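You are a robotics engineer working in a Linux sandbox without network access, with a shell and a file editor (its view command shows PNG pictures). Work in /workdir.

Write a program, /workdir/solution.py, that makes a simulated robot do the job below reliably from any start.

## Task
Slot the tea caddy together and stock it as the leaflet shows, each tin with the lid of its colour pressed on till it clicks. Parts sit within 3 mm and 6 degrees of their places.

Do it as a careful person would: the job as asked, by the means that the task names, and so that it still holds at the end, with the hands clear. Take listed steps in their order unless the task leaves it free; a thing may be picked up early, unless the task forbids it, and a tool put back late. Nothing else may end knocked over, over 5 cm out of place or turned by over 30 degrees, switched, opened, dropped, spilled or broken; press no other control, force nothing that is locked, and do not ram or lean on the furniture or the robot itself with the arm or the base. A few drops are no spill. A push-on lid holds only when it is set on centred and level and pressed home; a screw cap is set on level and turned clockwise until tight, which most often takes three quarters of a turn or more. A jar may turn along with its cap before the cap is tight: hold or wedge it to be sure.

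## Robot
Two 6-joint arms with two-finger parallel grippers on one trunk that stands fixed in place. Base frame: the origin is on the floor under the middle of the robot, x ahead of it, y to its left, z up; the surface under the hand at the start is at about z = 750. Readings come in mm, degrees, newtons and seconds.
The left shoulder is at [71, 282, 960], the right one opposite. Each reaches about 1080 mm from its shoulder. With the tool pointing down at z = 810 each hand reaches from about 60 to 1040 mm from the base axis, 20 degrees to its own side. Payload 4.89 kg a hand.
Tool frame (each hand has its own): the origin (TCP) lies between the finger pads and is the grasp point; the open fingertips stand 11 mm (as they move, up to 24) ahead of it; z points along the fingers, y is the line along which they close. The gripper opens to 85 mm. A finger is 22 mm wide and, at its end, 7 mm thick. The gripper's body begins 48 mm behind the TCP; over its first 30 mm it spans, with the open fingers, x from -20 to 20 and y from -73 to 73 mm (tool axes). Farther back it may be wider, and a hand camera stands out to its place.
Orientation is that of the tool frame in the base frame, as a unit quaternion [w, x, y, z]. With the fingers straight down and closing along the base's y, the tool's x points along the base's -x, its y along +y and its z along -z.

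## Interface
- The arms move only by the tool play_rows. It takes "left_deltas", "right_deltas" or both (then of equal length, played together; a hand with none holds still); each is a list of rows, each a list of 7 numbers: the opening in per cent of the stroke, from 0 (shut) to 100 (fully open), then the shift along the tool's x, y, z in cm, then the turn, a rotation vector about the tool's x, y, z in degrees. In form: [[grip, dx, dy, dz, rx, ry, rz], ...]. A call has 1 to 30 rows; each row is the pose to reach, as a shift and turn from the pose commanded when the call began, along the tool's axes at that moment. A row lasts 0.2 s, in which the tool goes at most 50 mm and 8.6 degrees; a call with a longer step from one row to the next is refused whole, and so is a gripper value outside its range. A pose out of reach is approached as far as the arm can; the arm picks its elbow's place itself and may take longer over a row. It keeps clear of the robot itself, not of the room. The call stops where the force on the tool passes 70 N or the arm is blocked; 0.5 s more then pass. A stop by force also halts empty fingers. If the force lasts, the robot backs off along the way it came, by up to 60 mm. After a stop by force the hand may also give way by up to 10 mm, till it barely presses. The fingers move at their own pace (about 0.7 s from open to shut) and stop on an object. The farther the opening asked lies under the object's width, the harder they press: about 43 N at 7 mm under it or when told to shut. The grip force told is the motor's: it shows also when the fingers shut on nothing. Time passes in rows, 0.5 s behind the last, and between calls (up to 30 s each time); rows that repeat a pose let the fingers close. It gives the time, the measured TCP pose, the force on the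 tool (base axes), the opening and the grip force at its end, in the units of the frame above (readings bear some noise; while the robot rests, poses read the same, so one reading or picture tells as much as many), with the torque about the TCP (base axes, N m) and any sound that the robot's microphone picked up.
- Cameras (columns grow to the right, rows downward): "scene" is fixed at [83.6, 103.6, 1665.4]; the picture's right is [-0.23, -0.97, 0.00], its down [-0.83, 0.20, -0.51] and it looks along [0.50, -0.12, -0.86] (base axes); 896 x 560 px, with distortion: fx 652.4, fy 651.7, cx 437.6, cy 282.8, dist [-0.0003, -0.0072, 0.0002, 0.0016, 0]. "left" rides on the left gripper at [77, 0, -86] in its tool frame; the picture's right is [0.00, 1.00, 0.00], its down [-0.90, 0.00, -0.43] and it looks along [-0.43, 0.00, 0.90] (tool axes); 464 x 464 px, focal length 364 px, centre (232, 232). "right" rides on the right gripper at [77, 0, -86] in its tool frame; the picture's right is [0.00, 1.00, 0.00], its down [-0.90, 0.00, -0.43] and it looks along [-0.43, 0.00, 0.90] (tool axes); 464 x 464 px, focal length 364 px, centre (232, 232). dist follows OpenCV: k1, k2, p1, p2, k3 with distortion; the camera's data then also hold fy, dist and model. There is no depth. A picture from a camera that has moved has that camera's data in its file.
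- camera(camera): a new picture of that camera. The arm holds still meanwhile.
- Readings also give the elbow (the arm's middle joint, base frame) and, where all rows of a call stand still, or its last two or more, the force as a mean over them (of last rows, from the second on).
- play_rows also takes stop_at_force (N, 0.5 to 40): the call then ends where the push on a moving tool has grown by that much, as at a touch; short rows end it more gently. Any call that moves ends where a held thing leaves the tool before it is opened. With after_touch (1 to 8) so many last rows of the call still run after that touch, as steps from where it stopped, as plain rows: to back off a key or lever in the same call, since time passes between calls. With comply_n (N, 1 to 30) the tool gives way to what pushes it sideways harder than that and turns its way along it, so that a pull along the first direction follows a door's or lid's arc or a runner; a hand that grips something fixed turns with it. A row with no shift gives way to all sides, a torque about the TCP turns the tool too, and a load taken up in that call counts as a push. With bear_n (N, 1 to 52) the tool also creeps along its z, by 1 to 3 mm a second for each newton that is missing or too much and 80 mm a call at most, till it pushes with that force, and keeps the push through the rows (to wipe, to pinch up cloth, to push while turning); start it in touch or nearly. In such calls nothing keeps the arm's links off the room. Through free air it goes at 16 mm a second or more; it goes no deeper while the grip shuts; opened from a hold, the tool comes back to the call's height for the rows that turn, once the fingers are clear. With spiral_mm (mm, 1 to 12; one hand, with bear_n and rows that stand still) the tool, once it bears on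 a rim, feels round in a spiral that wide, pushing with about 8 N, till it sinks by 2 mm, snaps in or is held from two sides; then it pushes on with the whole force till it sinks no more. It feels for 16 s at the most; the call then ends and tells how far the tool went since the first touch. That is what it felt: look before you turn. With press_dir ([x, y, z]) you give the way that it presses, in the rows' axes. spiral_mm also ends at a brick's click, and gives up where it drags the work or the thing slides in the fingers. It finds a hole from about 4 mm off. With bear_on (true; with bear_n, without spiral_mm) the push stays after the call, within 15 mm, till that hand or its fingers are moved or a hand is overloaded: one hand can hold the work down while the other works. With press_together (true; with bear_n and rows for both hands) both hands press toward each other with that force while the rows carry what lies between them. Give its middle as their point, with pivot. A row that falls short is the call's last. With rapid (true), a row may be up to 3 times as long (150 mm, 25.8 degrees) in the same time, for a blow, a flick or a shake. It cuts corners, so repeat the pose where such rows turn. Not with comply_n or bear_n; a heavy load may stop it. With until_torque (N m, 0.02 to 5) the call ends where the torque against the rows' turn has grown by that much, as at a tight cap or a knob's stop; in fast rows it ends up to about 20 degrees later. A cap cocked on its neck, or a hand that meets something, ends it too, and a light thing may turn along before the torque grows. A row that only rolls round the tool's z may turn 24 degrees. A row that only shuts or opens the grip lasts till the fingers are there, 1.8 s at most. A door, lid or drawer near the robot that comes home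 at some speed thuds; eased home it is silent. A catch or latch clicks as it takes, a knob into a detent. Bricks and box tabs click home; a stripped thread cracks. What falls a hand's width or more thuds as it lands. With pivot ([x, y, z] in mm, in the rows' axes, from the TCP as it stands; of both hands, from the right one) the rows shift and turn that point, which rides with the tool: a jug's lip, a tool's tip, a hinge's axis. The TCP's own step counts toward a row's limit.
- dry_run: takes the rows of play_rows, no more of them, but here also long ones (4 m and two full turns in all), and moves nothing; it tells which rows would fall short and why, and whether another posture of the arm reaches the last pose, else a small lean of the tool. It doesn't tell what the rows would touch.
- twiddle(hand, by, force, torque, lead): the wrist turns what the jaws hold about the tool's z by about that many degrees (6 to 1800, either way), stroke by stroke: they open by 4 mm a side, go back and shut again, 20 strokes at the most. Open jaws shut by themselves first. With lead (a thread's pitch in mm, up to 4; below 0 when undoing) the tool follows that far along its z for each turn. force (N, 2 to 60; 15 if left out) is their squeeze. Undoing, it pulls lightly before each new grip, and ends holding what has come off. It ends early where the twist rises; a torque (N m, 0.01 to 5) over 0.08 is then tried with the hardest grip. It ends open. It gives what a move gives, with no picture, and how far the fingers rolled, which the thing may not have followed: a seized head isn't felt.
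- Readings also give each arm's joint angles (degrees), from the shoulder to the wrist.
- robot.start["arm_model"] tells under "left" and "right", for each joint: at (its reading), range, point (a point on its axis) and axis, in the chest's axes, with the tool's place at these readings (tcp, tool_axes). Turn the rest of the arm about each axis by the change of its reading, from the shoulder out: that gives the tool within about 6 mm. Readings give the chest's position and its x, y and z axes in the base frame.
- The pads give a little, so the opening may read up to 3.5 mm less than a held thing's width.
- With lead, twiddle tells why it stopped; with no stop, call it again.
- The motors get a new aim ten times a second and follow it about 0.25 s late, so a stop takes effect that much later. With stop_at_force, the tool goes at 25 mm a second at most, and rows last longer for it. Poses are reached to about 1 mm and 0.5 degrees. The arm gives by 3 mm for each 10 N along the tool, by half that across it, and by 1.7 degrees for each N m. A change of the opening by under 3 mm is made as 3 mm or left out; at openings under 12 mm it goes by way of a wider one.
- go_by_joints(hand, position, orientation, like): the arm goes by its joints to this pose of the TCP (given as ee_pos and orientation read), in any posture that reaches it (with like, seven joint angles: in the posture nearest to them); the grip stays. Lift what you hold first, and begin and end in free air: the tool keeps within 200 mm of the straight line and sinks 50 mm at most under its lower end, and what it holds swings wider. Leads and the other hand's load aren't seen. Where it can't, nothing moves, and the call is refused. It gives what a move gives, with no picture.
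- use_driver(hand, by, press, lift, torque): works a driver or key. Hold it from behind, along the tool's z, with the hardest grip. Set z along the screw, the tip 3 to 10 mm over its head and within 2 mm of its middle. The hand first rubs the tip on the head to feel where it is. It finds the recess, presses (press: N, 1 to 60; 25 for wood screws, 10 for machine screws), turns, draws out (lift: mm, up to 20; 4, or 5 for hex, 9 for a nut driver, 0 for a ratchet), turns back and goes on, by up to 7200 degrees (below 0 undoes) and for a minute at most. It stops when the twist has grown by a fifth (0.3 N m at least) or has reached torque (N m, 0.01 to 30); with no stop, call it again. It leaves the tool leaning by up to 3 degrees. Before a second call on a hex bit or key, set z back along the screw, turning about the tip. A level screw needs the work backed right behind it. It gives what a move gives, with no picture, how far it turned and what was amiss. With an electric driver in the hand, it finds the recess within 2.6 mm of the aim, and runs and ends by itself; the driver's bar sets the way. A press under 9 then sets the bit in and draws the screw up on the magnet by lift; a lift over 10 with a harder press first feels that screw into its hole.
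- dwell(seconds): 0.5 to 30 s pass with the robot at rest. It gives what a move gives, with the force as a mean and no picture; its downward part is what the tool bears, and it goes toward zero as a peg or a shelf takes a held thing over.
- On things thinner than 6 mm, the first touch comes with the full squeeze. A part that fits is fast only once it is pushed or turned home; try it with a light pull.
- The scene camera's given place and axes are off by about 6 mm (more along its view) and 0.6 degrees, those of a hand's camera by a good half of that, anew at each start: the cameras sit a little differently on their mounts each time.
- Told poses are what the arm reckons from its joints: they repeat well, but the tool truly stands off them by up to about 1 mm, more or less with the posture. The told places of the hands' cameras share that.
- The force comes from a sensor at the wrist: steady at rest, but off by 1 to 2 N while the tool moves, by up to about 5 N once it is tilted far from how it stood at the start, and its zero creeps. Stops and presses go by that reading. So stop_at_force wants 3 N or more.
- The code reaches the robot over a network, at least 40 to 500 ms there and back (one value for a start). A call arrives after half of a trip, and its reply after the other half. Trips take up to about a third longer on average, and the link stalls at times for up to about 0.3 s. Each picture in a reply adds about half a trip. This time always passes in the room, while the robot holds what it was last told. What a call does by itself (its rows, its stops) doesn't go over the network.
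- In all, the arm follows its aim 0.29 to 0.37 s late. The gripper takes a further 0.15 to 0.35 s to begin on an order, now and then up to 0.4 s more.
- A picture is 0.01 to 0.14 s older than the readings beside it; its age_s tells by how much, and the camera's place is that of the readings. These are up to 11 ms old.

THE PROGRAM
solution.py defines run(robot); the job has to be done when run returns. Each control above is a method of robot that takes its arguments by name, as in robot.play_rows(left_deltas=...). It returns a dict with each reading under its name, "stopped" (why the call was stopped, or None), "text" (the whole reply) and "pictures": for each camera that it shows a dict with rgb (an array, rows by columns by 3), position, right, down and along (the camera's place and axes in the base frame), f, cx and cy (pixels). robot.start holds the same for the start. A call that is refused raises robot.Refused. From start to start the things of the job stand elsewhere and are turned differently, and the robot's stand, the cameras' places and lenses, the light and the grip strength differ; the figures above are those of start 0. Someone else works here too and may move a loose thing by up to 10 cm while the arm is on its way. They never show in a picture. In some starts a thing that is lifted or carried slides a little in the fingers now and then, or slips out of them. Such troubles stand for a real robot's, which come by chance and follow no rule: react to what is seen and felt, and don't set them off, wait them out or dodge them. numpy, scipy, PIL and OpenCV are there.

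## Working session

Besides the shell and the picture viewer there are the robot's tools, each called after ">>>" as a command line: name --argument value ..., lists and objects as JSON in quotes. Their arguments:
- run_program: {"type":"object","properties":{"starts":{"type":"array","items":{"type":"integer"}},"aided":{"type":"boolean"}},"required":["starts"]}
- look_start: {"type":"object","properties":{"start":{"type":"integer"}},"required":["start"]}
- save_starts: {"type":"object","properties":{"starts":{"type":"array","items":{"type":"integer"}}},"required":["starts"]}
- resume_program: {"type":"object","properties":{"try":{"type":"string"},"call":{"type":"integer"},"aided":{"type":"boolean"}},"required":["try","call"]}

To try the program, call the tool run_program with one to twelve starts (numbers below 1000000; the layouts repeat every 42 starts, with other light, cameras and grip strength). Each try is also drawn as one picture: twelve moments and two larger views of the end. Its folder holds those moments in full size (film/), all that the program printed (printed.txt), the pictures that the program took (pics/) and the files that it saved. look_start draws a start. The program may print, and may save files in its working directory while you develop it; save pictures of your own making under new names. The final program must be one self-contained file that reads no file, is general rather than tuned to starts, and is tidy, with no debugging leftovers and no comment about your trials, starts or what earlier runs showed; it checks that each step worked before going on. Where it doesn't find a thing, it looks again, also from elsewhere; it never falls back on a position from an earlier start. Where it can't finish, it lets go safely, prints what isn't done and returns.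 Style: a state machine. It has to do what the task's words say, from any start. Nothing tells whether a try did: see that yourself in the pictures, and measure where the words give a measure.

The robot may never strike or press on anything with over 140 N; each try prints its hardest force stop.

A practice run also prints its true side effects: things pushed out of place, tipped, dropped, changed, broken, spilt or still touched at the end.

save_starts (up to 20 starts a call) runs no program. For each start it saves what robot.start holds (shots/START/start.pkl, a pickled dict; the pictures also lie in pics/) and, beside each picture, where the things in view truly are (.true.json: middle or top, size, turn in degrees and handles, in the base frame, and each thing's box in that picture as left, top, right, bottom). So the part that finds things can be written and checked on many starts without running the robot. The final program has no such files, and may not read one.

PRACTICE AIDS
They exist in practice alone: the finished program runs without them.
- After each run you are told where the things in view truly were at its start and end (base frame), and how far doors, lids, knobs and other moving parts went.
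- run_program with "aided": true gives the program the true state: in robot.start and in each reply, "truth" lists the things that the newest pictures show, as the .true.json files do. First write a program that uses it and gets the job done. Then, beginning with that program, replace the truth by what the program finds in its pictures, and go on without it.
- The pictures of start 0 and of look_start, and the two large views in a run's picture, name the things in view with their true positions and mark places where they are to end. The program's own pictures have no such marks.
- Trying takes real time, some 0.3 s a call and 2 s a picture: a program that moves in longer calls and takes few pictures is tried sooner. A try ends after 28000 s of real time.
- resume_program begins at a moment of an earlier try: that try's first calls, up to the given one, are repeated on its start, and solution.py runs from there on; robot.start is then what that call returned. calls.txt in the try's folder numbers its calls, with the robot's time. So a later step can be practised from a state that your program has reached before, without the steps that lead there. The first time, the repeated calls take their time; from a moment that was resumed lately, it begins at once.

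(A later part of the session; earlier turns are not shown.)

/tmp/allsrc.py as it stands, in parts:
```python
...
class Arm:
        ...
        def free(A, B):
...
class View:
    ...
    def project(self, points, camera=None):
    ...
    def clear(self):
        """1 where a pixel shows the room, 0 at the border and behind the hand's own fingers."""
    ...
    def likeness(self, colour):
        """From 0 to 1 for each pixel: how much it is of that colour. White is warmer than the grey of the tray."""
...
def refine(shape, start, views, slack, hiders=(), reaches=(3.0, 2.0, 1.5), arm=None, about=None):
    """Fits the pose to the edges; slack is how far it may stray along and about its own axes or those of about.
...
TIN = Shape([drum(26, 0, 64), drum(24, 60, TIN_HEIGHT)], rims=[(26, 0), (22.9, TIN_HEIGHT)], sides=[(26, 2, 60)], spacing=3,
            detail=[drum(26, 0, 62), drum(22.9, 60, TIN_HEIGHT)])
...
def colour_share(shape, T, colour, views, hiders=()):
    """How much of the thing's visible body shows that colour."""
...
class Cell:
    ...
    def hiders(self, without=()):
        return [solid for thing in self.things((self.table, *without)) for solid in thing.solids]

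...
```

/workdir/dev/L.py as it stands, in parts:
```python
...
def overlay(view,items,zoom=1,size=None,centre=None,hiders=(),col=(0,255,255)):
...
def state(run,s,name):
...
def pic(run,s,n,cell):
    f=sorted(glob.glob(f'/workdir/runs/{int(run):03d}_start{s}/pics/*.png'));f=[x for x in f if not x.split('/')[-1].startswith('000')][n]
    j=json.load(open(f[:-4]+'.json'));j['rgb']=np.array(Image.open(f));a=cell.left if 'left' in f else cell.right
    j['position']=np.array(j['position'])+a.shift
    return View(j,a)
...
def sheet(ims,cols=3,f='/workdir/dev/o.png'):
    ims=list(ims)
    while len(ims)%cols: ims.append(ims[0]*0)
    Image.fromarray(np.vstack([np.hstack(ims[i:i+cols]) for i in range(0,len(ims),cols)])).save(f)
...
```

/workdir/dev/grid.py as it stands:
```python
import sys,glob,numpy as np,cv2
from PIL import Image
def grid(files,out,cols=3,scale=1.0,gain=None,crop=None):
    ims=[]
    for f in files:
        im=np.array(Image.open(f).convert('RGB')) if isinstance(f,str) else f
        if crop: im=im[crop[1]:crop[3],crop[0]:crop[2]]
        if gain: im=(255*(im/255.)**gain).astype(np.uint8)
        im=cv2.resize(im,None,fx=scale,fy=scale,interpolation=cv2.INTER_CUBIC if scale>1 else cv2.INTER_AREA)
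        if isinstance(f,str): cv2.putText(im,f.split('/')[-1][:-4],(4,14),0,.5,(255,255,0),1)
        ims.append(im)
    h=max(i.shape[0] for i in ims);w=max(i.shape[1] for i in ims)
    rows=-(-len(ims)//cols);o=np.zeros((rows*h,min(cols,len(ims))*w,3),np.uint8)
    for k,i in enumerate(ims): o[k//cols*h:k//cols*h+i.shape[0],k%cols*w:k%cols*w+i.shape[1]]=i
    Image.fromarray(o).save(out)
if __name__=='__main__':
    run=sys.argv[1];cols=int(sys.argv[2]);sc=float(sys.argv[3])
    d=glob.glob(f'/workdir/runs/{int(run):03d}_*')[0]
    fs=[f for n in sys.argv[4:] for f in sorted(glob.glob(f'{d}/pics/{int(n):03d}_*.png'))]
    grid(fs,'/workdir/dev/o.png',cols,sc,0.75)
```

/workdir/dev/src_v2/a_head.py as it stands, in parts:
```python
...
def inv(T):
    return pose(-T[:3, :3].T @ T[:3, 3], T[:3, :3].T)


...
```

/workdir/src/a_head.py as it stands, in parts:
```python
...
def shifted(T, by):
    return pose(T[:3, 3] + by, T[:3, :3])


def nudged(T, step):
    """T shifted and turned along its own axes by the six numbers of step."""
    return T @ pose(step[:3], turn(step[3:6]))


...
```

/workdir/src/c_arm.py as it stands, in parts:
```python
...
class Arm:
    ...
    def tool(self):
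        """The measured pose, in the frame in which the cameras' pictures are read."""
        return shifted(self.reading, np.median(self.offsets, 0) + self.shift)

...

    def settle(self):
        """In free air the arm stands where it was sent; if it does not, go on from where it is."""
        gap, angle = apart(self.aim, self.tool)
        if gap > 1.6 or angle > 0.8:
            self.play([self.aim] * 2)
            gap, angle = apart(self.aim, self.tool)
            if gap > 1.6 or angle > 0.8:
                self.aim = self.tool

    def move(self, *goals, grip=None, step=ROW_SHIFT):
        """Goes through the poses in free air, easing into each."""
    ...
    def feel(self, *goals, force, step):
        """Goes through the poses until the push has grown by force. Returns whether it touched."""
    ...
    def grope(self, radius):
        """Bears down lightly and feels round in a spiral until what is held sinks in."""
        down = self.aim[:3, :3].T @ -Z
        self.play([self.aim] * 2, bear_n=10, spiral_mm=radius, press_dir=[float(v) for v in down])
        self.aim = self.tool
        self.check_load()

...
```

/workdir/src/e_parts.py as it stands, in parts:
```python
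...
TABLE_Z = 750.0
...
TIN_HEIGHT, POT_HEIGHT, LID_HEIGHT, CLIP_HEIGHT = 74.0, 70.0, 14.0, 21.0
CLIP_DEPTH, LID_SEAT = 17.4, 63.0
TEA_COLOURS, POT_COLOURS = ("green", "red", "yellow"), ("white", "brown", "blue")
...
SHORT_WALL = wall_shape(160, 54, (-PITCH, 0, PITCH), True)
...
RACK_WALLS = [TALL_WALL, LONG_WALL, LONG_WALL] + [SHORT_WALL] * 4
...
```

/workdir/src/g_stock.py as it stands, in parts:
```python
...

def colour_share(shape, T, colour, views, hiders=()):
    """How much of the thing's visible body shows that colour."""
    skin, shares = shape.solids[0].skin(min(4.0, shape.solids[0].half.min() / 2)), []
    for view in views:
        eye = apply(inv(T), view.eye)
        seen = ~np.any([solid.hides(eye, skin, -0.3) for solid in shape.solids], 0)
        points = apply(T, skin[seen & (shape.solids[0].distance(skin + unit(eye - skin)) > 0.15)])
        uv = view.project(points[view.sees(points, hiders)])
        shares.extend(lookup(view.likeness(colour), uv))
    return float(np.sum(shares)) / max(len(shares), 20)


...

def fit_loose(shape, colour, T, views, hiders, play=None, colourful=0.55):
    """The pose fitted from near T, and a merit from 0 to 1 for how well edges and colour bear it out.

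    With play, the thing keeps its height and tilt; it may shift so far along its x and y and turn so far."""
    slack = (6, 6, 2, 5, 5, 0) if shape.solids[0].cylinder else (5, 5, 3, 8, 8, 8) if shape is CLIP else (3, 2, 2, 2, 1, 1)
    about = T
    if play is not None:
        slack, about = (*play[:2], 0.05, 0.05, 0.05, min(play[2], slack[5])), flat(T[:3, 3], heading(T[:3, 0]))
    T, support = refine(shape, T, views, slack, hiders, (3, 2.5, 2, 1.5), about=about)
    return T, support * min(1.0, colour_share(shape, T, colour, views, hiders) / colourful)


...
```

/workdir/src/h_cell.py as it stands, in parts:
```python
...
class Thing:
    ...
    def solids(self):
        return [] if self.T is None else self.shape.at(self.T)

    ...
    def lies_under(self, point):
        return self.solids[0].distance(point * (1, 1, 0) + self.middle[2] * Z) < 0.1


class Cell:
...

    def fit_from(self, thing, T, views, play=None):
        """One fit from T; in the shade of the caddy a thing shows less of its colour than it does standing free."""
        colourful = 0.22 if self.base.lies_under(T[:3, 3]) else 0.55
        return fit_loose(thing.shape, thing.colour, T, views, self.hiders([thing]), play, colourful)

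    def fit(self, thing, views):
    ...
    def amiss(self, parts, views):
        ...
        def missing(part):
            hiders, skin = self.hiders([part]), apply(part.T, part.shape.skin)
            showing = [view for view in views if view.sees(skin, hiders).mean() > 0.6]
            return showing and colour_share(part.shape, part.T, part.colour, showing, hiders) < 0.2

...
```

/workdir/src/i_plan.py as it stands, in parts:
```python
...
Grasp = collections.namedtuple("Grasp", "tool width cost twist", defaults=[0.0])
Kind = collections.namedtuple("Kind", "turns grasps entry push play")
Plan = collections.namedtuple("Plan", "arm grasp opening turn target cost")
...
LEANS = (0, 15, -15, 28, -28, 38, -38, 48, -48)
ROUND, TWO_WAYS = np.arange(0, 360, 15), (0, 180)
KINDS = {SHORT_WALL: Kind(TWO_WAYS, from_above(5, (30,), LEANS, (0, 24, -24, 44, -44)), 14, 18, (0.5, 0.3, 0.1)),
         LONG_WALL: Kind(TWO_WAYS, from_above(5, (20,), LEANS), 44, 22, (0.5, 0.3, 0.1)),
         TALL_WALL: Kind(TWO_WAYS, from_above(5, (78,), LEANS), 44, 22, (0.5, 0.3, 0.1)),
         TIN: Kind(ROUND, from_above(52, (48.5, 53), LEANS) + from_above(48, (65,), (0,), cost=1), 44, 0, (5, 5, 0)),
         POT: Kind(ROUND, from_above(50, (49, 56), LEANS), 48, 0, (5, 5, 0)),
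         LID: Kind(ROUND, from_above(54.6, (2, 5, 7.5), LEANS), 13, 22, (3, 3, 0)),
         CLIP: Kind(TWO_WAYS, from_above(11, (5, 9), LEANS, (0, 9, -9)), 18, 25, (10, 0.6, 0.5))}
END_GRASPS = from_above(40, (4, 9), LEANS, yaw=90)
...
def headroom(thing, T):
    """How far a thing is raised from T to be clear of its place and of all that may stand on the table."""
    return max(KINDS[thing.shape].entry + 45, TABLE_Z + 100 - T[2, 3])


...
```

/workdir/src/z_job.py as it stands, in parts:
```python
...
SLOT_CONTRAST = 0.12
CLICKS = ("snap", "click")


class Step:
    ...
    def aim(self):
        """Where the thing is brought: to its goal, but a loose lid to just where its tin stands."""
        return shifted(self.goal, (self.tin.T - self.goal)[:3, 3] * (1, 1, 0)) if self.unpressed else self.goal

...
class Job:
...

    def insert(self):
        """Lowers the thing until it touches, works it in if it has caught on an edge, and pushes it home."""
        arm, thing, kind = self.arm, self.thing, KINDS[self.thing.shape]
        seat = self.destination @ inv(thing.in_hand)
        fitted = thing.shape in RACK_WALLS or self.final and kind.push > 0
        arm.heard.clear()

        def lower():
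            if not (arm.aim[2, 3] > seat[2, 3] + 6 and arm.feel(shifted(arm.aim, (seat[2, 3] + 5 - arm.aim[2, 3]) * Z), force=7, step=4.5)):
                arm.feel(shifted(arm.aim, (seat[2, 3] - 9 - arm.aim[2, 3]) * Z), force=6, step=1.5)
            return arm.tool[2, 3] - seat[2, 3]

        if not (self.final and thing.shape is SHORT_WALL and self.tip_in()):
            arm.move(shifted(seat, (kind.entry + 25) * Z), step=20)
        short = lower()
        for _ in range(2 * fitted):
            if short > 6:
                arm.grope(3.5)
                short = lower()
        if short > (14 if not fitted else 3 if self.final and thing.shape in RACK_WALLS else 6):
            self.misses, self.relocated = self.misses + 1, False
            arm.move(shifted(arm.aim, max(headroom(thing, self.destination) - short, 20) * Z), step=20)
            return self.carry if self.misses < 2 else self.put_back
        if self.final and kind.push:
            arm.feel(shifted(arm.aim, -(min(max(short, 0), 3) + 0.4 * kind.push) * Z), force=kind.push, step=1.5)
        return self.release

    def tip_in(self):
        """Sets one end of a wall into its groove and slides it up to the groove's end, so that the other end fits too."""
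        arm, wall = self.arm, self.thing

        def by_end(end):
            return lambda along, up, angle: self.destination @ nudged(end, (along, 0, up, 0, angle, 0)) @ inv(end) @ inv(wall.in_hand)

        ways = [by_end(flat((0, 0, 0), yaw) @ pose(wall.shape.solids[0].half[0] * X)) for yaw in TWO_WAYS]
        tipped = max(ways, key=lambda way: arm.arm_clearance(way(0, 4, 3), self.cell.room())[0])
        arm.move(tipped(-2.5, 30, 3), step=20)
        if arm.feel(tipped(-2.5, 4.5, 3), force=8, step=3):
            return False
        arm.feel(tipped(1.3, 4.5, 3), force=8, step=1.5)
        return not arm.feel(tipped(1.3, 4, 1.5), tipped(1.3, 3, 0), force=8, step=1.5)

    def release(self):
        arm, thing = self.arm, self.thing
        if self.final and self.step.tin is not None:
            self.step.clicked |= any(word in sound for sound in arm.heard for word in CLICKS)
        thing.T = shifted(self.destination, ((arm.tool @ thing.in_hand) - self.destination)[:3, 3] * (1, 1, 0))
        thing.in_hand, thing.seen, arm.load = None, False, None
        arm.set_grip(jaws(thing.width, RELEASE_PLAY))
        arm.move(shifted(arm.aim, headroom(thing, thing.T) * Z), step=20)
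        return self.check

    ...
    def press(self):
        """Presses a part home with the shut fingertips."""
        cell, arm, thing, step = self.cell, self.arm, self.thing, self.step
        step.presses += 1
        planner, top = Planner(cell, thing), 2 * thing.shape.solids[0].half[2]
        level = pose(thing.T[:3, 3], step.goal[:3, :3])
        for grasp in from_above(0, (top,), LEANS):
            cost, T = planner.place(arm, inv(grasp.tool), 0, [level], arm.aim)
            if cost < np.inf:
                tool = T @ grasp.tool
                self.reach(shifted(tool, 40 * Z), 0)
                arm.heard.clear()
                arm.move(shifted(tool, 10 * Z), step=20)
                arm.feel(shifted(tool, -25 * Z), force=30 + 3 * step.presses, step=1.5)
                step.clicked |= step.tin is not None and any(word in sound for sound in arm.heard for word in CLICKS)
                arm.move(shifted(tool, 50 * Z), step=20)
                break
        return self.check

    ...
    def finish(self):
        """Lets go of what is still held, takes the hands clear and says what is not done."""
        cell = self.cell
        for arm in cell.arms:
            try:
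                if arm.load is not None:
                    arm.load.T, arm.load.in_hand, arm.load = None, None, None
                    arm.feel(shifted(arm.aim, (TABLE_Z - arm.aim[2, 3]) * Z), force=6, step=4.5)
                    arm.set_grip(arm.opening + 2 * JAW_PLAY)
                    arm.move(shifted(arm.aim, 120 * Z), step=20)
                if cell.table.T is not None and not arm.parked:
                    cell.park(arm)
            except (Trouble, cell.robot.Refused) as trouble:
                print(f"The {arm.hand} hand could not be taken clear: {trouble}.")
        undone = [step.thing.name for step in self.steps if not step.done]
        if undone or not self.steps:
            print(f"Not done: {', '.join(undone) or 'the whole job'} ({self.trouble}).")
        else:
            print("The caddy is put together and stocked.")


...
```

```bash
cd /workdir && python - <<'E'
def sub(f,a,b):
    s=open(f).read(); assert s.count(a)==1,(f,a,s.count(a)); open(f,'w').write(s.replace(a,b))
sub('src/e_parts.py',"17.4, 63.0","17.4, 66.6")
f='src/i_plan.py'
sub(f,'''Kind = collections.namedtuple("Kind", "turns grasps entry push play")''','''# Of a kind of part: the turns that leave it the same, its grasps, the heights over its seat at which it enters
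# and below which it cannot be caught on an edge, the push that takes it home, and its play there.
Kind = collections.namedtuple("Kind", "turns grasps entry engaged push play")''')
sub(f,"44, -44)), 14, 18,","44, -44)), 14, 6.5, 18,")
sub(f,"(20,), LEANS), 44, 22,","(20,), LEANS), 44, 16, 22,")
sub(f,"(78,), LEANS), 44, 22,","(78,), LEANS), 44, 16, 22,")
sub(f,"cost=1), 44, 0,","cost=1), 44, 14, 0,")
sub(f,"(49, 56), LEANS), 48, 0,","(49, 56), LEANS), 48, 14, 0,")
sub(f,"7.5), LEANS), 13, 22,","7.5), LEANS), 10, 4, 22,")
sub(f,"(0, 9, -9)), 18, 25,","(0, 9, -9)), 18, 10, 25,")
f='src/z_job.py'
s=open(f).read();a=s.index('    def insert(self');b=s.index('    def tip_in(')
s=s[:a]+'''    def insert(self):
        """Lowers the thing until it touches, works it in if it has caught on an edge, and pushes it home."""
        arm, thing, kind = self.arm, self.thing, KINDS[self.thing.shape]
        seat = self.destination @ inv(thing.in_hand)
        fitted = thing.shape in RACK_WALLS or self.final and kind.push > 0
        engaged = kind.engaged if self.final else 10.5 if fitted else 14
        arm.heard.clear()

        def caught():
            """Lowers on, slowly at the last. Returns whether the thing has stopped short of its seat."""
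            if not (arm.aim[2, 3] > seat[2, 3] + 7 and arm.feel(lifted(arm.aim, seat[2, 3] + 6), force=7, step=4.5)):
                arm.feel(lifted(arm.aim, seat[2, 3] - 9), force=6, step=1.5)
            return arm.tool[2, 3] - seat[2, 3] > engaged and not arm.heard_click()

        if not (self.final and thing.shape is SHORT_WALL and self.tip_in()):
            arm.move(shifted(seat, (kind.entry + 25) * Z), step=20)
        for gropes in itertools.count():
            if not caught():
                break
            if gropes == 2 * fitted:
                self.misses, self.relocated = self.misses + 1, False
                arm.move(lifted(arm.aim, max(seat[2, 3] + headroom(thing, self.destination), arm.aim[2, 3] + 20)), step=20)
                return self.carry if self.misses < 2 else self.put_back
            arm.grope(3.5)
        if self.final and kind.push:
            arm.feel(shifted(arm.aim, -(3 + 0.4 * kind.push) * Z), force=kind.push, step=1.5)
        return self.release

'''+s[b:]
open(f,'w').write(s)
sub(f,"            self.step.clicked |= any(word in sound for sound in arm.heard for word in CLICKS)","            self.step.clicked |= arm.heard_click()")
sub(f,"step.tin is not None and any(word in sound for sound in arm.heard for word in CLICKS)","step.tin is not None and arm.heard_click()")
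sub(f,'CLICKS = ("snap", "click")\n','')
sub('src/c_arm.py','''    def settle(self):''','''    def heard_click(self):
        return any("snap" in sound or "click" in sound for sound in self.heard)

    def settle(self):''')
sub('src/a_head.py','''def nudged(T, step):''','''def lifted(T, height):
    return shifted(T, (height - T[2, 3]) * Z)


def nudged(T, step):''')
sub(f,"arm.feel(shifted(arm.aim, (TABLE_Z - arm.aim[2, 3]) * Z), force=6, step=4.5)","arm.feel(lifted(arm.aim, TABLE_Z), force=6, step=4.5)")
E
./build.sh dev/hook.py
```

```text
(no output)
```

>>> run_program --starts '[19,5,22,1,26]'

```text
start 19: the program ran to its end; ended at 1118 s after 530 calls; force stops 0; side effects: none; picture: runs/019_start19/film.png
truly, at the start (base frame, mm): caddy base middle [501.0, -3.0, 760.0], turned -44.0 degrees; short wall middle [679.0, 156.0, 785.0], turned 45.0 degrees; short wall middle [703.0, 132.0, 785.0], turned 45.0 degrees; short wall middle [727.0, 107.0, 785.0], turned 45.0 degrees; short wall middle [751.0, 83.0, 785.0], turned 45.0 degrees; long wall middle [655.0, 180.0, 780.0], turned 45.0 degrees; long wall middle [631.0, 204.0, 780.0], turned 45.0 degrees; tall wall middle [607.0, 228.0, 810.0], turned 45.0 degrees; green tea tin middle [760.0, -173.0, 793.0], turned -45.0 degrees; red tea tin middle [820.0, -233.0, 793.0], turned -45.0 degrees; yellow tea tin middle [728.0, -92.0, 793.0], turned 19.0 degrees; white pot middle [940.0, -194.0, 798.0], turned -15.0 degrees; white name clip middle [676.0, -359.0, 755.0], turned 149.0 degrees; brown pot middle [892.0, -270.0, 794.0], turned 80.0 degrees; brown name clip middle [1021.0, -85.0, 760.0], turned 123.0 degrees; blue pot middle [880.0, 7.0, 794.0], turned -2.0 degrees
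truly, at the end (base frame, mm): caddy base middle [503.0, -3.0, 760.0], turned -45.0 degrees; short wall middle [576.0, -74.0, 787.0], turned 45.0 degrees; short wall middle [528.0, -26.0, 787.0], turned 45.0 degrees; short wall middle [480.0, 21.0, 787.0], turned 45.0 degrees; short wall middle [431.0, 69.0, 787.0], turned 45.0 degrees; long wall middle [456.0, -51.0, 792.0], turned -45.0 degrees; long wall middle [504.0, -3.0, 792.0], turned -45.0 degrees; tall wall middle [552.0, 46.0, 822.0], turned -45.0 degrees; green tea tin middle [481.0, 70.0, 807.0], turned 64.0 degrees; red tea tin middle [528.0, 22.0, 807.0], turned 45.0 degrees; yellow tea tin middle [576.0, -26.0, 807.0], turned -11.0 degrees; white pot middle [431.0, 21.0, 814.0], turned 45.0 degrees; white name clip middle [407.0, -4.0, 807.0], turned -45.0 degrees; brown pot middle [480.0, -28.0, 814.0], turned -159.0 degrees; brown name clip middle [456.0, -51.0, 807.0], turned 135.0 degrees; blue pot middle [528.0, -75.0, 814.0], turned 73.0 degrees
The caddy is put together and stocked.
530 calls survey@18 recover@255 survey@259

start 5: the program ran to its end; ended at 1310 s after 518 calls; force stops 0; side effects: none; picture: runs/019_start5/film.png
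truly, at the start (base frame, mm): caddy base middle [500.0, 87.0, 760.0], turned -42.0 degrees; short wall middle [688.0, 233.0, 785.0], turned 46.0 degrees; short wall middle [712.0, 209.0, 785.0], turned 46.0 degrees; short wall middle [737.0, 185.0, 785.0], turned 46.0 degrees; short wall middle [761.0, 162.0, 785.0], turned 46.0 degrees; long wall middle [664.0, 257.0, 780.0], turned 46.0 degrees; long wall middle [639.0, 280.0, 780.0], turned 46.0 degrees; tall wall middle [615.0, 304.0, 810.0], turned 46.0 degrees; green tea tin middle [760.0, -103.0, 793.0], turned -45.0 degrees; red tea tin middle [873.0, -212.0, 787.0], turned 158.0 degrees; yellow tea tin middle [549.0, -161.0, 790.0], turned 36.0 degrees; white pot middle [774.0, -233.0, 800.0], turned 105.0 degrees; white name clip middle [869.0, 49.0, 760.0], turned -125.0 degrees; brown pot middle [967.0, 24.0, 794.0], turned 61.0 degrees; brown name clip middle [628.0, -230.0, 755.0], turned 143.0 degrees; blue pot middle [871.0, 165.0, 794.0], turned -13.0 degrees
truly, at the end (base frame, mm): caddy base middle [500.0, 87.0, 760.0], turned -42.0 degrees; short wall middle [576.0, 20.0, 787.0], turned 48.0 degrees; short wall middle [525.0, 65.0, 787.0], turned 48.0 degrees; short wall middle [475.0, 111.0, 787.0], turned 48.0 degrees; short wall middle [424.0, 156.0, 787.0], turned 48.0 degrees; long wall middle [455.0, 37.0, 792.0], turned 138.0 degrees; long wall middle [500.0, 88.0, 792.0], turned -42.0 degrees; tall wall middle [545.0, 139.0, 822.0], turned -42.0 degrees; green tea tin middle [473.0, 158.0, 807.0], turned -42.0 degrees; red tea tin middle [522.0, 112.0, 807.0], turned -66.0 degrees; yellow tea tin middle [573.0, 68.0, 807.0], turned 10.0 degrees; white pot middle [427.0, 108.0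, 814.0], turned 48.0 degrees; white name clip middle [404.0, 82.0, 807.0], turned -42.0 degrees; brown pot middle [477.0, 63.0, 814.0], turned 169.0 degrees; brown name clip middle [454.0, 37.0, 807.0], turned -42.0 degrees; blue pot middle [528.0, 17.0, 814.0], turned 6.0 degrees
The caddy is put together and stocked.
518 calls survey@18 replan@68 replan@373

start 22: the program ran to its end; ended at 1363 s after 541 calls; force stops 0; side effects: none; picture: runs/019_start22/film.png
truly, at the start (base frame, mm): caddy base middle [544.0, -50.0, 760.0], turned -45.0 degrees; short wall middle [714.0, 120.0, 785.0], turned 45.0 degrees; short wall middle [738.0, 96.0, 785.0], turned 45.0 degrees; short wall middle [762.0, 72.0, 785.0], turned 45.0 degrees; short wall middle [786.0, 48.0, 785.0], turned 45.0 degrees; long wall middle [690.0, 144.0, 780.0], turned 45.0 degrees; long wall middle [666.0, 168.0, 780.0], turned 45.0 degrees; tall wall middle [642.0, 192.0, 810.0], turned 45.0 degrees; green tea tin middle [795.0, -209.0, 793.0], turned -45.0 degrees; red tea tin middle [710.0, -51.0, 787.0], turned 122.0 degrees; yellow tea tin middle [900.0, 52.0, 787.0], turned -22.0 degrees; white pot middle [959.0, -223.0, 800.0], turned 164.0 degrees; white name clip middle [657.0, -210.0, 766.0], turned 19.0 degrees; brown pot middle [733.0, -139.0, 800.0], turned 90.0 degrees; brown name clip middle [791.0, -459.0, 760.0], turned 29.0 degrees; blue pot middle [845.0, -149.0, 800.0], turned -11.0 degrees
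truly, at the end (base frame, mm): caddy base middle [544.0, -50.0, 760.0], turned -45.0 degrees; short wall middle [616.0, -122.0, 787.0], turned 45.0 degrees; short wall middle [568.0, -74.0, 787.0], turned 45.0 degrees; short wall middle [520.0, -26.0, 787.0], turned 45.0 degrees; short wall middle [471.0, 22.0, 787.0], turned 45.0 degrees; long wall middle [496.0, -99.0, 792.0], turned 135.0 degrees; long wall middle [544.0, -50.0, 792.0], turned -45.0 degrees; tall wall middle [592.0, -2.0, 822.0], turned -45.0 degrees; green tea tin middle [519.0, 22.0, 807.0], turned -105.0 degrees; red tea tin middle [568.0, -27.0, 807.0], turned 167.0 degrees; yellow tea tin middle [617.0, -76.0, 807.0], turned 23.0 degrees; white pot middle [472.0, -27.0, 814.0], turned -136.0 degrees; white name clip middle [448.0, -51.0, 807.0], turned 135.0 degrees; brown pot middle [520.0, -75.0, 814.0], turned 136.0 degrees; brown name clip middle [495.0, -99.0, 807.0], turned -45.0 degrees; blue pot middle [568.0, -123.0, 814.0], turned -56.0 degrees
The caddy is put together and stocked.
541 calls survey@18 recover@238 survey@243

start 1: the program ran to its end; ended at 1040 s after 408 calls; force stops 0; side effects: none; picture: runs/019_start1/film.png
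truly, at the start (base frame, mm): caddy base middle [518.0, 65.0, 760.0], turned -44.0 degrees; short wall middle [677.0, 228.0, 785.0], turned 48.0 degrees; short wall middle [702.0, 205.0, 785.0], turned 48.0 degrees; short wall middle [728.0, 183.0, 785.0], turned 48.0 degrees; short wall middle [753.0, 160.0, 785.0], turned 48.0 degrees; long wall middle [652.0, 251.0, 780.0], turned 48.0 degrees; long wall middle [627.0, 274.0, 780.0], turned 48.0 degrees; tall wall middle [601.0, 296.0, 810.0], turned 48.0 degrees; green tea tin middle [760.0, -103.0, 793.0], turned -45.0 degrees; red tea tin middle [678.0, -25.0, 793.0], turned 115.0 degrees; yellow tea tin middle [843.0, -38.0, 793.0], turned -132.0 degrees; white pot middle [869.0, 69.0, 794.0], turned -163.0 degrees; white name clip middle [796.0, 3.0, 766.0], turned 22.0 degrees; brown pot middle [983.0, 18.0, 794.0], turned 120.0 degrees; brown name clip middle [771.0, -270.0, 766.0], turned 114.0 degrees; blue pot middle [915.0, -197.0, 794.0], turned 19.0 degrees
truly, at the end (base frame, mm): caddy base middle [518.0, 65.0, 760.0], turned -44.0 degrees; short wall middle [591.0, -7.0, 787.0], turned 46.0 degrees; short wall middle [543.0, 40.0, 787.0], turned 46.0 degrees; short wall middle [494.0, 87.0, 787.0], turned 46.0 degrees; short wall middle [445.0, 135.0, 787.0], turned 46.0 degrees; long wall middle [471.0, 15.0, 792.0], turned 136.0 degrees; long wall middle [518.0, 64.0, 792.0], turned 136.0 degrees; tall wall middle [565.0, 112.0, 822.0], turned 136.0 degrees; green tea tin middle [494.0, 134.0, 807.0], turned -29.0 degrees; red tea tin middle [543.0, 88.0, 807.0], turned 101.0 degrees; yellow tea tin middle [843.0, -38.0, 793.0], turned -132.0 degrees; white pot middle [869.0, 69.0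, 794.0], turned -163.0 degrees; white name clip middle [424.0, 61.0, 807.0], turned -44.0 degrees; brown pot middle [983.0, 18.0, 794.0], turned 120.0 degrees; brown name clip middle [473.0, 14.0, 807.0], turned 136.0 degrees; blue pot middle [915.0, -197.0, 794.0], turned 19.0 degrees
Not done: yellow tin, green lid, red lid, yellow lid, white pot, brown pot, blue pot (the yellow tin is no longer where it was).
408 calls survey@18 recover@304 recover@313 recover@322 recover@331 recover@340 recover@349 recover@358 recover@367 recover@376 recover@385 recover@394 recover@403

start 26: the program ran to its end; ended at 1159 s after 453 calls; force stops 0; side effects: none; picture: runs/019_start26/film.png
truly, at the start (base frame, mm): caddy base middle [514.0, 161.0, 760.0], turned -42.0 degrees; short wall middle [714.0, 332.0, 785.0], turned 45.0 degrees; short wall middle [738.0, 308.0, 785.0], turned 45.0 degrees; short wall middle [762.0, 284.0, 785.0], turned 45.0 degrees; short wall middle [786.0, 260.0, 785.0], turned 45.0 degrees; long wall middle [690.0, 356.0, 780.0], turned 45.0 degrees; long wall middle [666.0, 380.0, 780.0], turned 45.0 degrees; tall wall middle [642.0, 404.0, 810.0], turned 45.0 degrees; green tea tin middle [795.0, 4.0, 793.0], turned -45.0 degrees; red tea tin middle [893.0, -79.0, 793.0], turned 138.0 degrees; yellow tea tin middle [860.0, -146.0, 790.0], turned 136.0 degrees; white pot middle [986.0, 8.0, 798.0], turned 171.0 degrees; white name clip middle [784.0, -213.0, 764.0], turned -67.0 degrees; brown pot middle [907.0, 266.0, 794.0], turned -149.0 degrees; brown name clip middle [721.0, -199.0, 755.0], turned 172.0 degrees; blue pot middle [796.0, 124.0, 800.0], turned -45.0 degrees
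truly, at the end (base frame, mm): caddy base middle [514.0, 160.0, 760.0], turned -42.0 degrees; short wall middle [590.0, 92.0, 787.0], turned 48.0 degrees; short wall middle [539.0, 138.0, 787.0], turned 48.0 degrees; short wall middle [489.0, 183.0, 787.0], turned 48.0 degrees; short wall middle [438.0, 228.0, 787.0], turned 48.0 degrees; long wall middle [469.0, 109.0, 792.0], turned -42.0 degrees; long wall middle [514.0, 160.0, 792.0], turned -42.0 degrees; tall wall middle [559.0, 210.0, 822.0], turned -42.0 degrees; green tea tin middle [486.0, 230.0, 807.0], turned -42.0 degrees; red tea tin middle [538.0, 184.0, 807.0], turned -98.0 degrees; yellow tea tin middle [588.0, 140.0, 807.0], turned -100.0 degrees; white pot middle [441.0, 179.0, 814.0], turned -140.0 degrees; white name clip middle [419.0, 154.0, 807.0], turned 138.0 degrees; brown pot middle [492.0, 134.0, 814.0], turned -161.0 degrees; brown name clip middle [469.0, 109.0, 807.0], turned 138.0 degrees; blue pot middle [543.0, 89.0, 814.0], turned -41.0 degrees
The caddy is put together and stocked.
453 calls survey@18
```

```bash
cd /workdir; cp -r src dev/src_v3; f(){ grep -m1 -B$3 -A$4 "^$2" runs/019_start$1/log.txt | cut -c1-135; echo ------; }; f 1 "recover" 6 8; f 19 recover 9 14; f 22 recover 9 14;  f 5 replan 3 8; grep -A12 "^sight .* lid" runs/019_start5/log.txt | grep -E "held|heard|feel|error" | cut -c1-80; tail -14 runs/019_start26/log.txt; cat runs/019_start26/printed.txt | head -5; ls runs/019_start1 | grep -E "state_(29|30)"
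```

```text
   fit red tin 1 0.86 [0.6, 0.2]
   error [0.6, 0.0, 0.0] True
sight yellow tin call 298 pic 80 t 738 
   fit yellow tin 1 0.94 [0.0, 0.0]
   plan left final 9.9 lean 28 open 63.0
   fit_level 1 0.43 [0.0, 0.0]
recover yellow tin call 304 pic 82 t 748 the yellow tin is no longer where it was
sight yellow tin call 305 pic 82 t 750 
   fit yellow tin 1 0.52 [2.7, 0.1]
   fit yellow tin 2 0.9 [0.3, 0.0]
   plan left final 10.4 lean 28 open 63.0
   fit_level 1 0.39 [0.3, 0.0]
recover yellow tin call 313 pic 85 t 773 the yellow tin is no longer where it was
sight yellow tin call 314 pic 85 t 776 
   fit yellow tin 1 0.48 [2.1, 0.2]
------
   fit_held [0.6, 1.2, -0.5]
   feel 6 True -0.5 [-0.4, 2.6, 0.1]
sight white name clip call 247 pic 67 t 521 
   fit white name clip 1 0.99 [0.2, 0.0]
   slot 0 None
   slot 21.0 0.009
   plan left final 5.6 lean 0 open 22.0
   fit_level 1 0.91 [0.4, 0.3]
   fit white name clip 2 0.93 [0.1, 0.2]
recover white name clip call 255 pic 69 t 543 the fingers missed the white name clip
   feel 25 False 0.4 [-0.2, -0.3, 0.3]
sight white name clip call 257 pic 69 t 548 
   fit white name clip 1 0.0 [1.9, 3.4]
survey white name clip call 259 pic 70 t 552 the white name clip is not to be found
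   find white name clip 3 0.87 ([372.3, 483.4, 0.0], 0)
sight white name clip call 265 pic 73 t 560 
   fit white name clip 1 1.0 [0.6, 0.6]
   slot 0 None
   slot 21.0 0.012
   plan left final 5.6 lean 0 open 22.0
   fit_level 1 0.91 [0.4, 0.2]
   fit white name clip 2 0.9 [0.2, 0.1]
   fit_held [0.3, 0.0, 1.5]
   follow base True [1.0, 0.0]
------
   error [0.6, 0.0, 0.0] True
sight brown name clip call 230 pic 65 t 574 
   fit brown name clip 1 0.99 [1.0, 1.1]
   slot 0 None
   slot 21.0 0.035
   plan right STOPOVER 13.4 lean 28 open 51.0
   fit_level 1 0.99 [0.7, 1.6]
   fit brown name clip 2 0.94 [0.4, 1.3]
   fit_level 1 0.98 [0.2, 0.4]
recover brown name clip call 238 pic 67 t 600 the fingers missed the brown name clip
   feel 25 False -0.2 [-0.8, 0.5, 1.0]
sight brown name clip call 240 pic 67 t 605 
   fit brown name clip 1 0.0 [3.0, 14.4]
survey brown name clip call 243 pic 68 t 616 the brown name clip is not to be found
   find brown name clip 3 0.86 ([661.7, 126.5, -0.0], 0)
sight brown name clip call 249 pic 71 t 624 
   fit brown name clip 1 0.81 [0.8, 1.1]
   fit brown name clip 2 0.82 [0.8, 1.1]
   slot 0 None
   slot 21.0 0.03
   plan right STOPOVER 21.9 lean 28 open 48.76522425435433
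   fit_level 1 0.98 [1.3, 0.2]
   fit brown name clip 3 0.81 [1.0, 0.3]
   fit_level 1 0.98 [0.3, 0.1]
------
   fit_level 1 0.91 [0.4, 0.1]
   fit short wall 2 0.87 [1.2, 0.9]
   fit_held [-0.9, -3.3, -4.9]
replan short wall call 68 pic 27 t 162 
   fit_held [0.0, -0.1, 0.6]
   feel 8 True 9.1 [1.6, -0.4, 1.7]
   feel 7 True 9.2 [-0.1, -0.2, 1.5]
   STOP 79 stopped in row 2 (left hand): it sank and bears again, or is held from two sides; the commanded pose is now the measured one
   feel 6 True 3.9 [-0.4, 0.1, 1.0]
   feel 18 True 3.9 [-0.6, 0.3, 1.8]
   fit_level 1 0.9 [0.3, 0.0]
   fit short wall 1 0.91 [2.7, 0.6]
------
   fit_held [0.4, -0.6, -0.0]
   feel 6 True 1.5 [0.1, -0.7, 2.3]
   heard 411 snap
   feel 22 False -3.9 [-2.2, -0.3, 17.3]
   error [0.6, 0.0, 0.0] True
   fit_held [0.8, -1.6, 0.9]
   feel 6 True 1.9 [-0.3, -0.4, 2.4]
   heard 428 snap
   feel 22 False -1.7 [-1.3, -0.7, 21.5]
   error [1.8, -0.0, 0.0] True
   fit_held [0.2, 0.2, 0.4]
   feel 6 True 2.2 [-1.7, -0.8, 2.3]
   heard 448 snap
   feel 22 True 0.6 [-0.8, -0.1, 0.9]
   error [0.5, 0.0, 0.0] True
   fit blue name clip 2 0.85 [0.6, 0.9]
   fit_level 2 0.93 [0.6, 0.0]
   fit green lid 2 0.96 [0.6, 1.2]
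   fit_level 2 0.91 [1.6, 0.0]
   fit red lid 2 0.94 [0.6, 0.8]
   fit_level 2 0.94 [0.5, 0.0]
   fit yellow lid 2 0.94 [0.4, 1.0]
   fit_level 2 0.97 [0.4, 0.0]
   fit white pot 2 0.97 [0.1, 0.1]
   fit_level 2 0.97 [0.6, 0.0]
   fit brown pot 2 0.97 [0.2, 0.1]
   fit_level 2 0.96 [0.9, 0.0]
   fit blue pot 2 0.97 [0.2, 0.1]
finish blue pot call 452 pic 116 t 1153 
The caddy is put together and stocked.
453 calls survey@18
state_296_check.pkl
state_298_sight.pkl
state_302_choose.pkl
state_304_recover.pkl
state_305_sight.pkl
```

```bash
cd /workdir/dev && cat > t43.py <<'E'
from L import *
j=state(19,1,'304_recover');c=j.cell;t=j.thing
ims=[]
for n in (80,81,82,83):
    v=pic(19,1,n,c);v.opening=63 if n in(81,82,83) else 58;h=c.hiders([t])
    print(n,colour_share(t.shape,t.T,t.colour,[v],h),refine(t.shape,t.T,[v],(1,1,1,1,1,0),h)[1])
    if n<83: ims+=[overlay(v,[(t.shape,t.T)],2,300,t.middle+20*Z,h)]
    if n<83:
        m=cv2.resize((v.likeness('yellow')*255).astype(np.uint8),None,fx=2,fy=2);cc=v.project(t.middle+20*Z)*2
        ims+=[np.dstack([cv2.getRectSubPix(m,(300,300),(float(cc[0]),float(cc[1])))]*3)]
sheet(ims[::2]+ims[1::2],3)
E
python t43.py
```

```text
80 0.7447209077722886 0.9811320754716981
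81 0.24016426159785345 0.9574468085106383
82 0.31461092141958386 0.9148936170212766
83 0.9349785228767017 0.9818181818181818
```

View /workdir/dev/o.png

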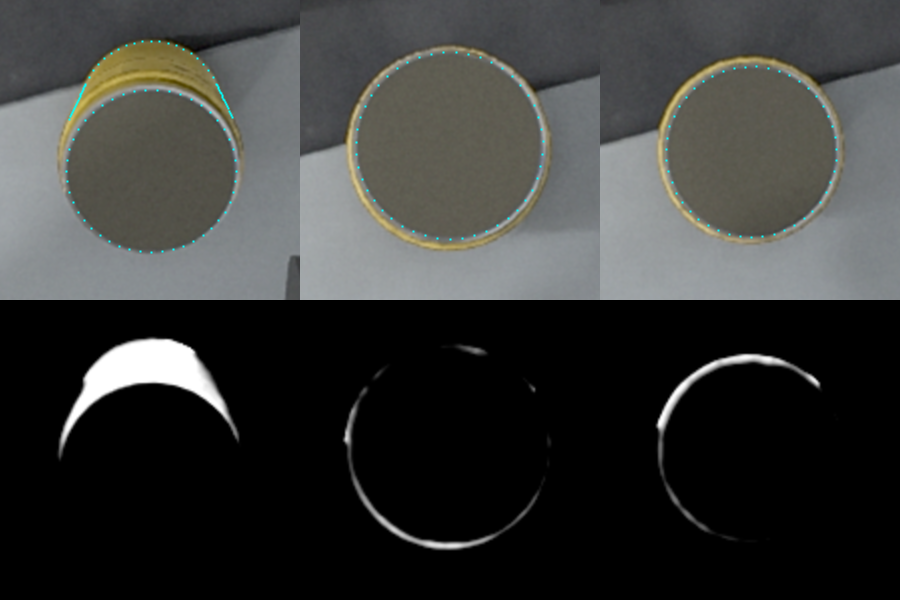

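```bash
cd /workdir && python - <<'E'
def sub(f,a,b):
    s=open(f).read(); assert s.count(a)==1,(f,a,s.count(a)); open(f,'w').write(s.replace(a,b))
f='src/g_stock.py'
sub(f,'''def colour_share(shape, T, colour, views, hiders=()):
    """How much of the thing's visible body shows that colour."""
    skin, shares = shape.solids[0].skin(min(4.0, shape.solids[0].half.min() / 2)), []
''','''def colour_share(shape, T, colour, views, hiders=(), expected=False):
    """How much of the thing's visible body shows that colour; where little of it shows, an expected one gets the benefit."""
    skin, shares = shape.solids[0].skin(min(4.0, shape.solids[0].half.min() / 2)), []
    skin = skin[skin[:, 2] < 62] if shape is TIN else skin
''')
sub(f,"    return float(np.sum(shares)) / max(len(shares), 20)","    return float(np.sum(shares) + expected * max(20 - len(shares), 0)) / max(len(shares), 20)")
sub(f,"play=None, colourful=0.55):","play=None, expected=False):")
sub(f,'''it may shift so far along its x and y and turn so far."""''','''it may shift so far along its x and y and turn so far.
    A thing that is expected there needs to show less of its colour than one that is searched for."""''')
sub(f,"colour_share(shape, T, colour, views, hiders) / colourful)","colour_share(shape, T, colour, views, hiders, expected) / (0.25 if expected else 0.55))")
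f='src/h_cell.py'
sub(f,'''    def fit_from(self, thing, T, views, play=None):
        """One fit from T; in the shade of the caddy a thing shows less of its colour than it does standing free."""
        colourful = 0.22 if self.base.lies_under(T[:3, 3]) else 0.55
        return fit_loose(thing.shape, thing.colour, T, views, self.hiders([thing]), play, colourful)
''','''    def fit_from(self, thing, T, views, play=None):
        return fit_loose(thing.shape, thing.colour, T, views, self.hiders([thing]), play, expected=thing.T is not None)
''')
sub(f,"colour_share(part.shape, part.T, part.colour, showing, hiders) < 0.2","colour_share(part.shape, part.T, part.colour, showing, hiders, True) < 0.2")
E
cd dev; python t43.py; cd ..; ./build.sh dev/hook.py; sed -n 1,40p dev/t23.py
```

```text
80 0.95 0.9811320754716981
81 0.0 0.9574468085106383
82 0.0 0.9148936170212766
83 0.9528142349187271 0.9818181818181818
from L import *
import resource
def test(f):
    s=int(f.split('start')[1].split('/')[0]);j=state(0,0,f);c=j.cell;t0=time.time();out=[]
    tr=json.load(open(f'/workdir/shots/{s%42}/pics/000_scene.true.json'))['things'];off=c.base.T[:3,3]+10*Z-tr[0]['centre']
    c.balance(c.left,j.views);out.append(str(read_leaflet(c.leaflet.T,j.views,c.hiders([c.leaflet]))==(list(TEA_COLOURS),list(POT_COLOURS))))
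    for p in c.parts[7:]:
        T,m=c.find(p,j.views);p.T=T if m>SEEN else None
        t=[o for o in tr if o['name']==p.name.replace(' tin',' tea tin')]
        e=np.linalg.norm(apply(T,Z*{TIN:37,POT:44,CLIP:10.5,LID:7}[p.shape])-off-t[0]['centre']) if t and T is not None else 0
        if m<.72 or e>3 or p.colour=='white': out.append(f'{p.name} {m:.2f} e{e:.1f}')
    Saver=None
    pickle.dump((c.base.T,c.table.T,c.tray.T,c.rack.T,c.leaflet.T,[p.T for p in c.parts[7:]]),open(f'/workdir/dev/worlds/w{s}.pkl','wb'))
    print(s,*out,f'{time.time()-t0:.0f}s',resource.getrusage(0).ru_maxrss//1000,'MB',sep=' | ',flush=True)
for a in sys.argv[1:]:
    for d in sorted(glob.glob(f'/workdir/runs/{a}*')):
        fs=sorted(glob.glob(d+'/state_*find_stock.pkl'))
        if fs: test(fs[0])
```

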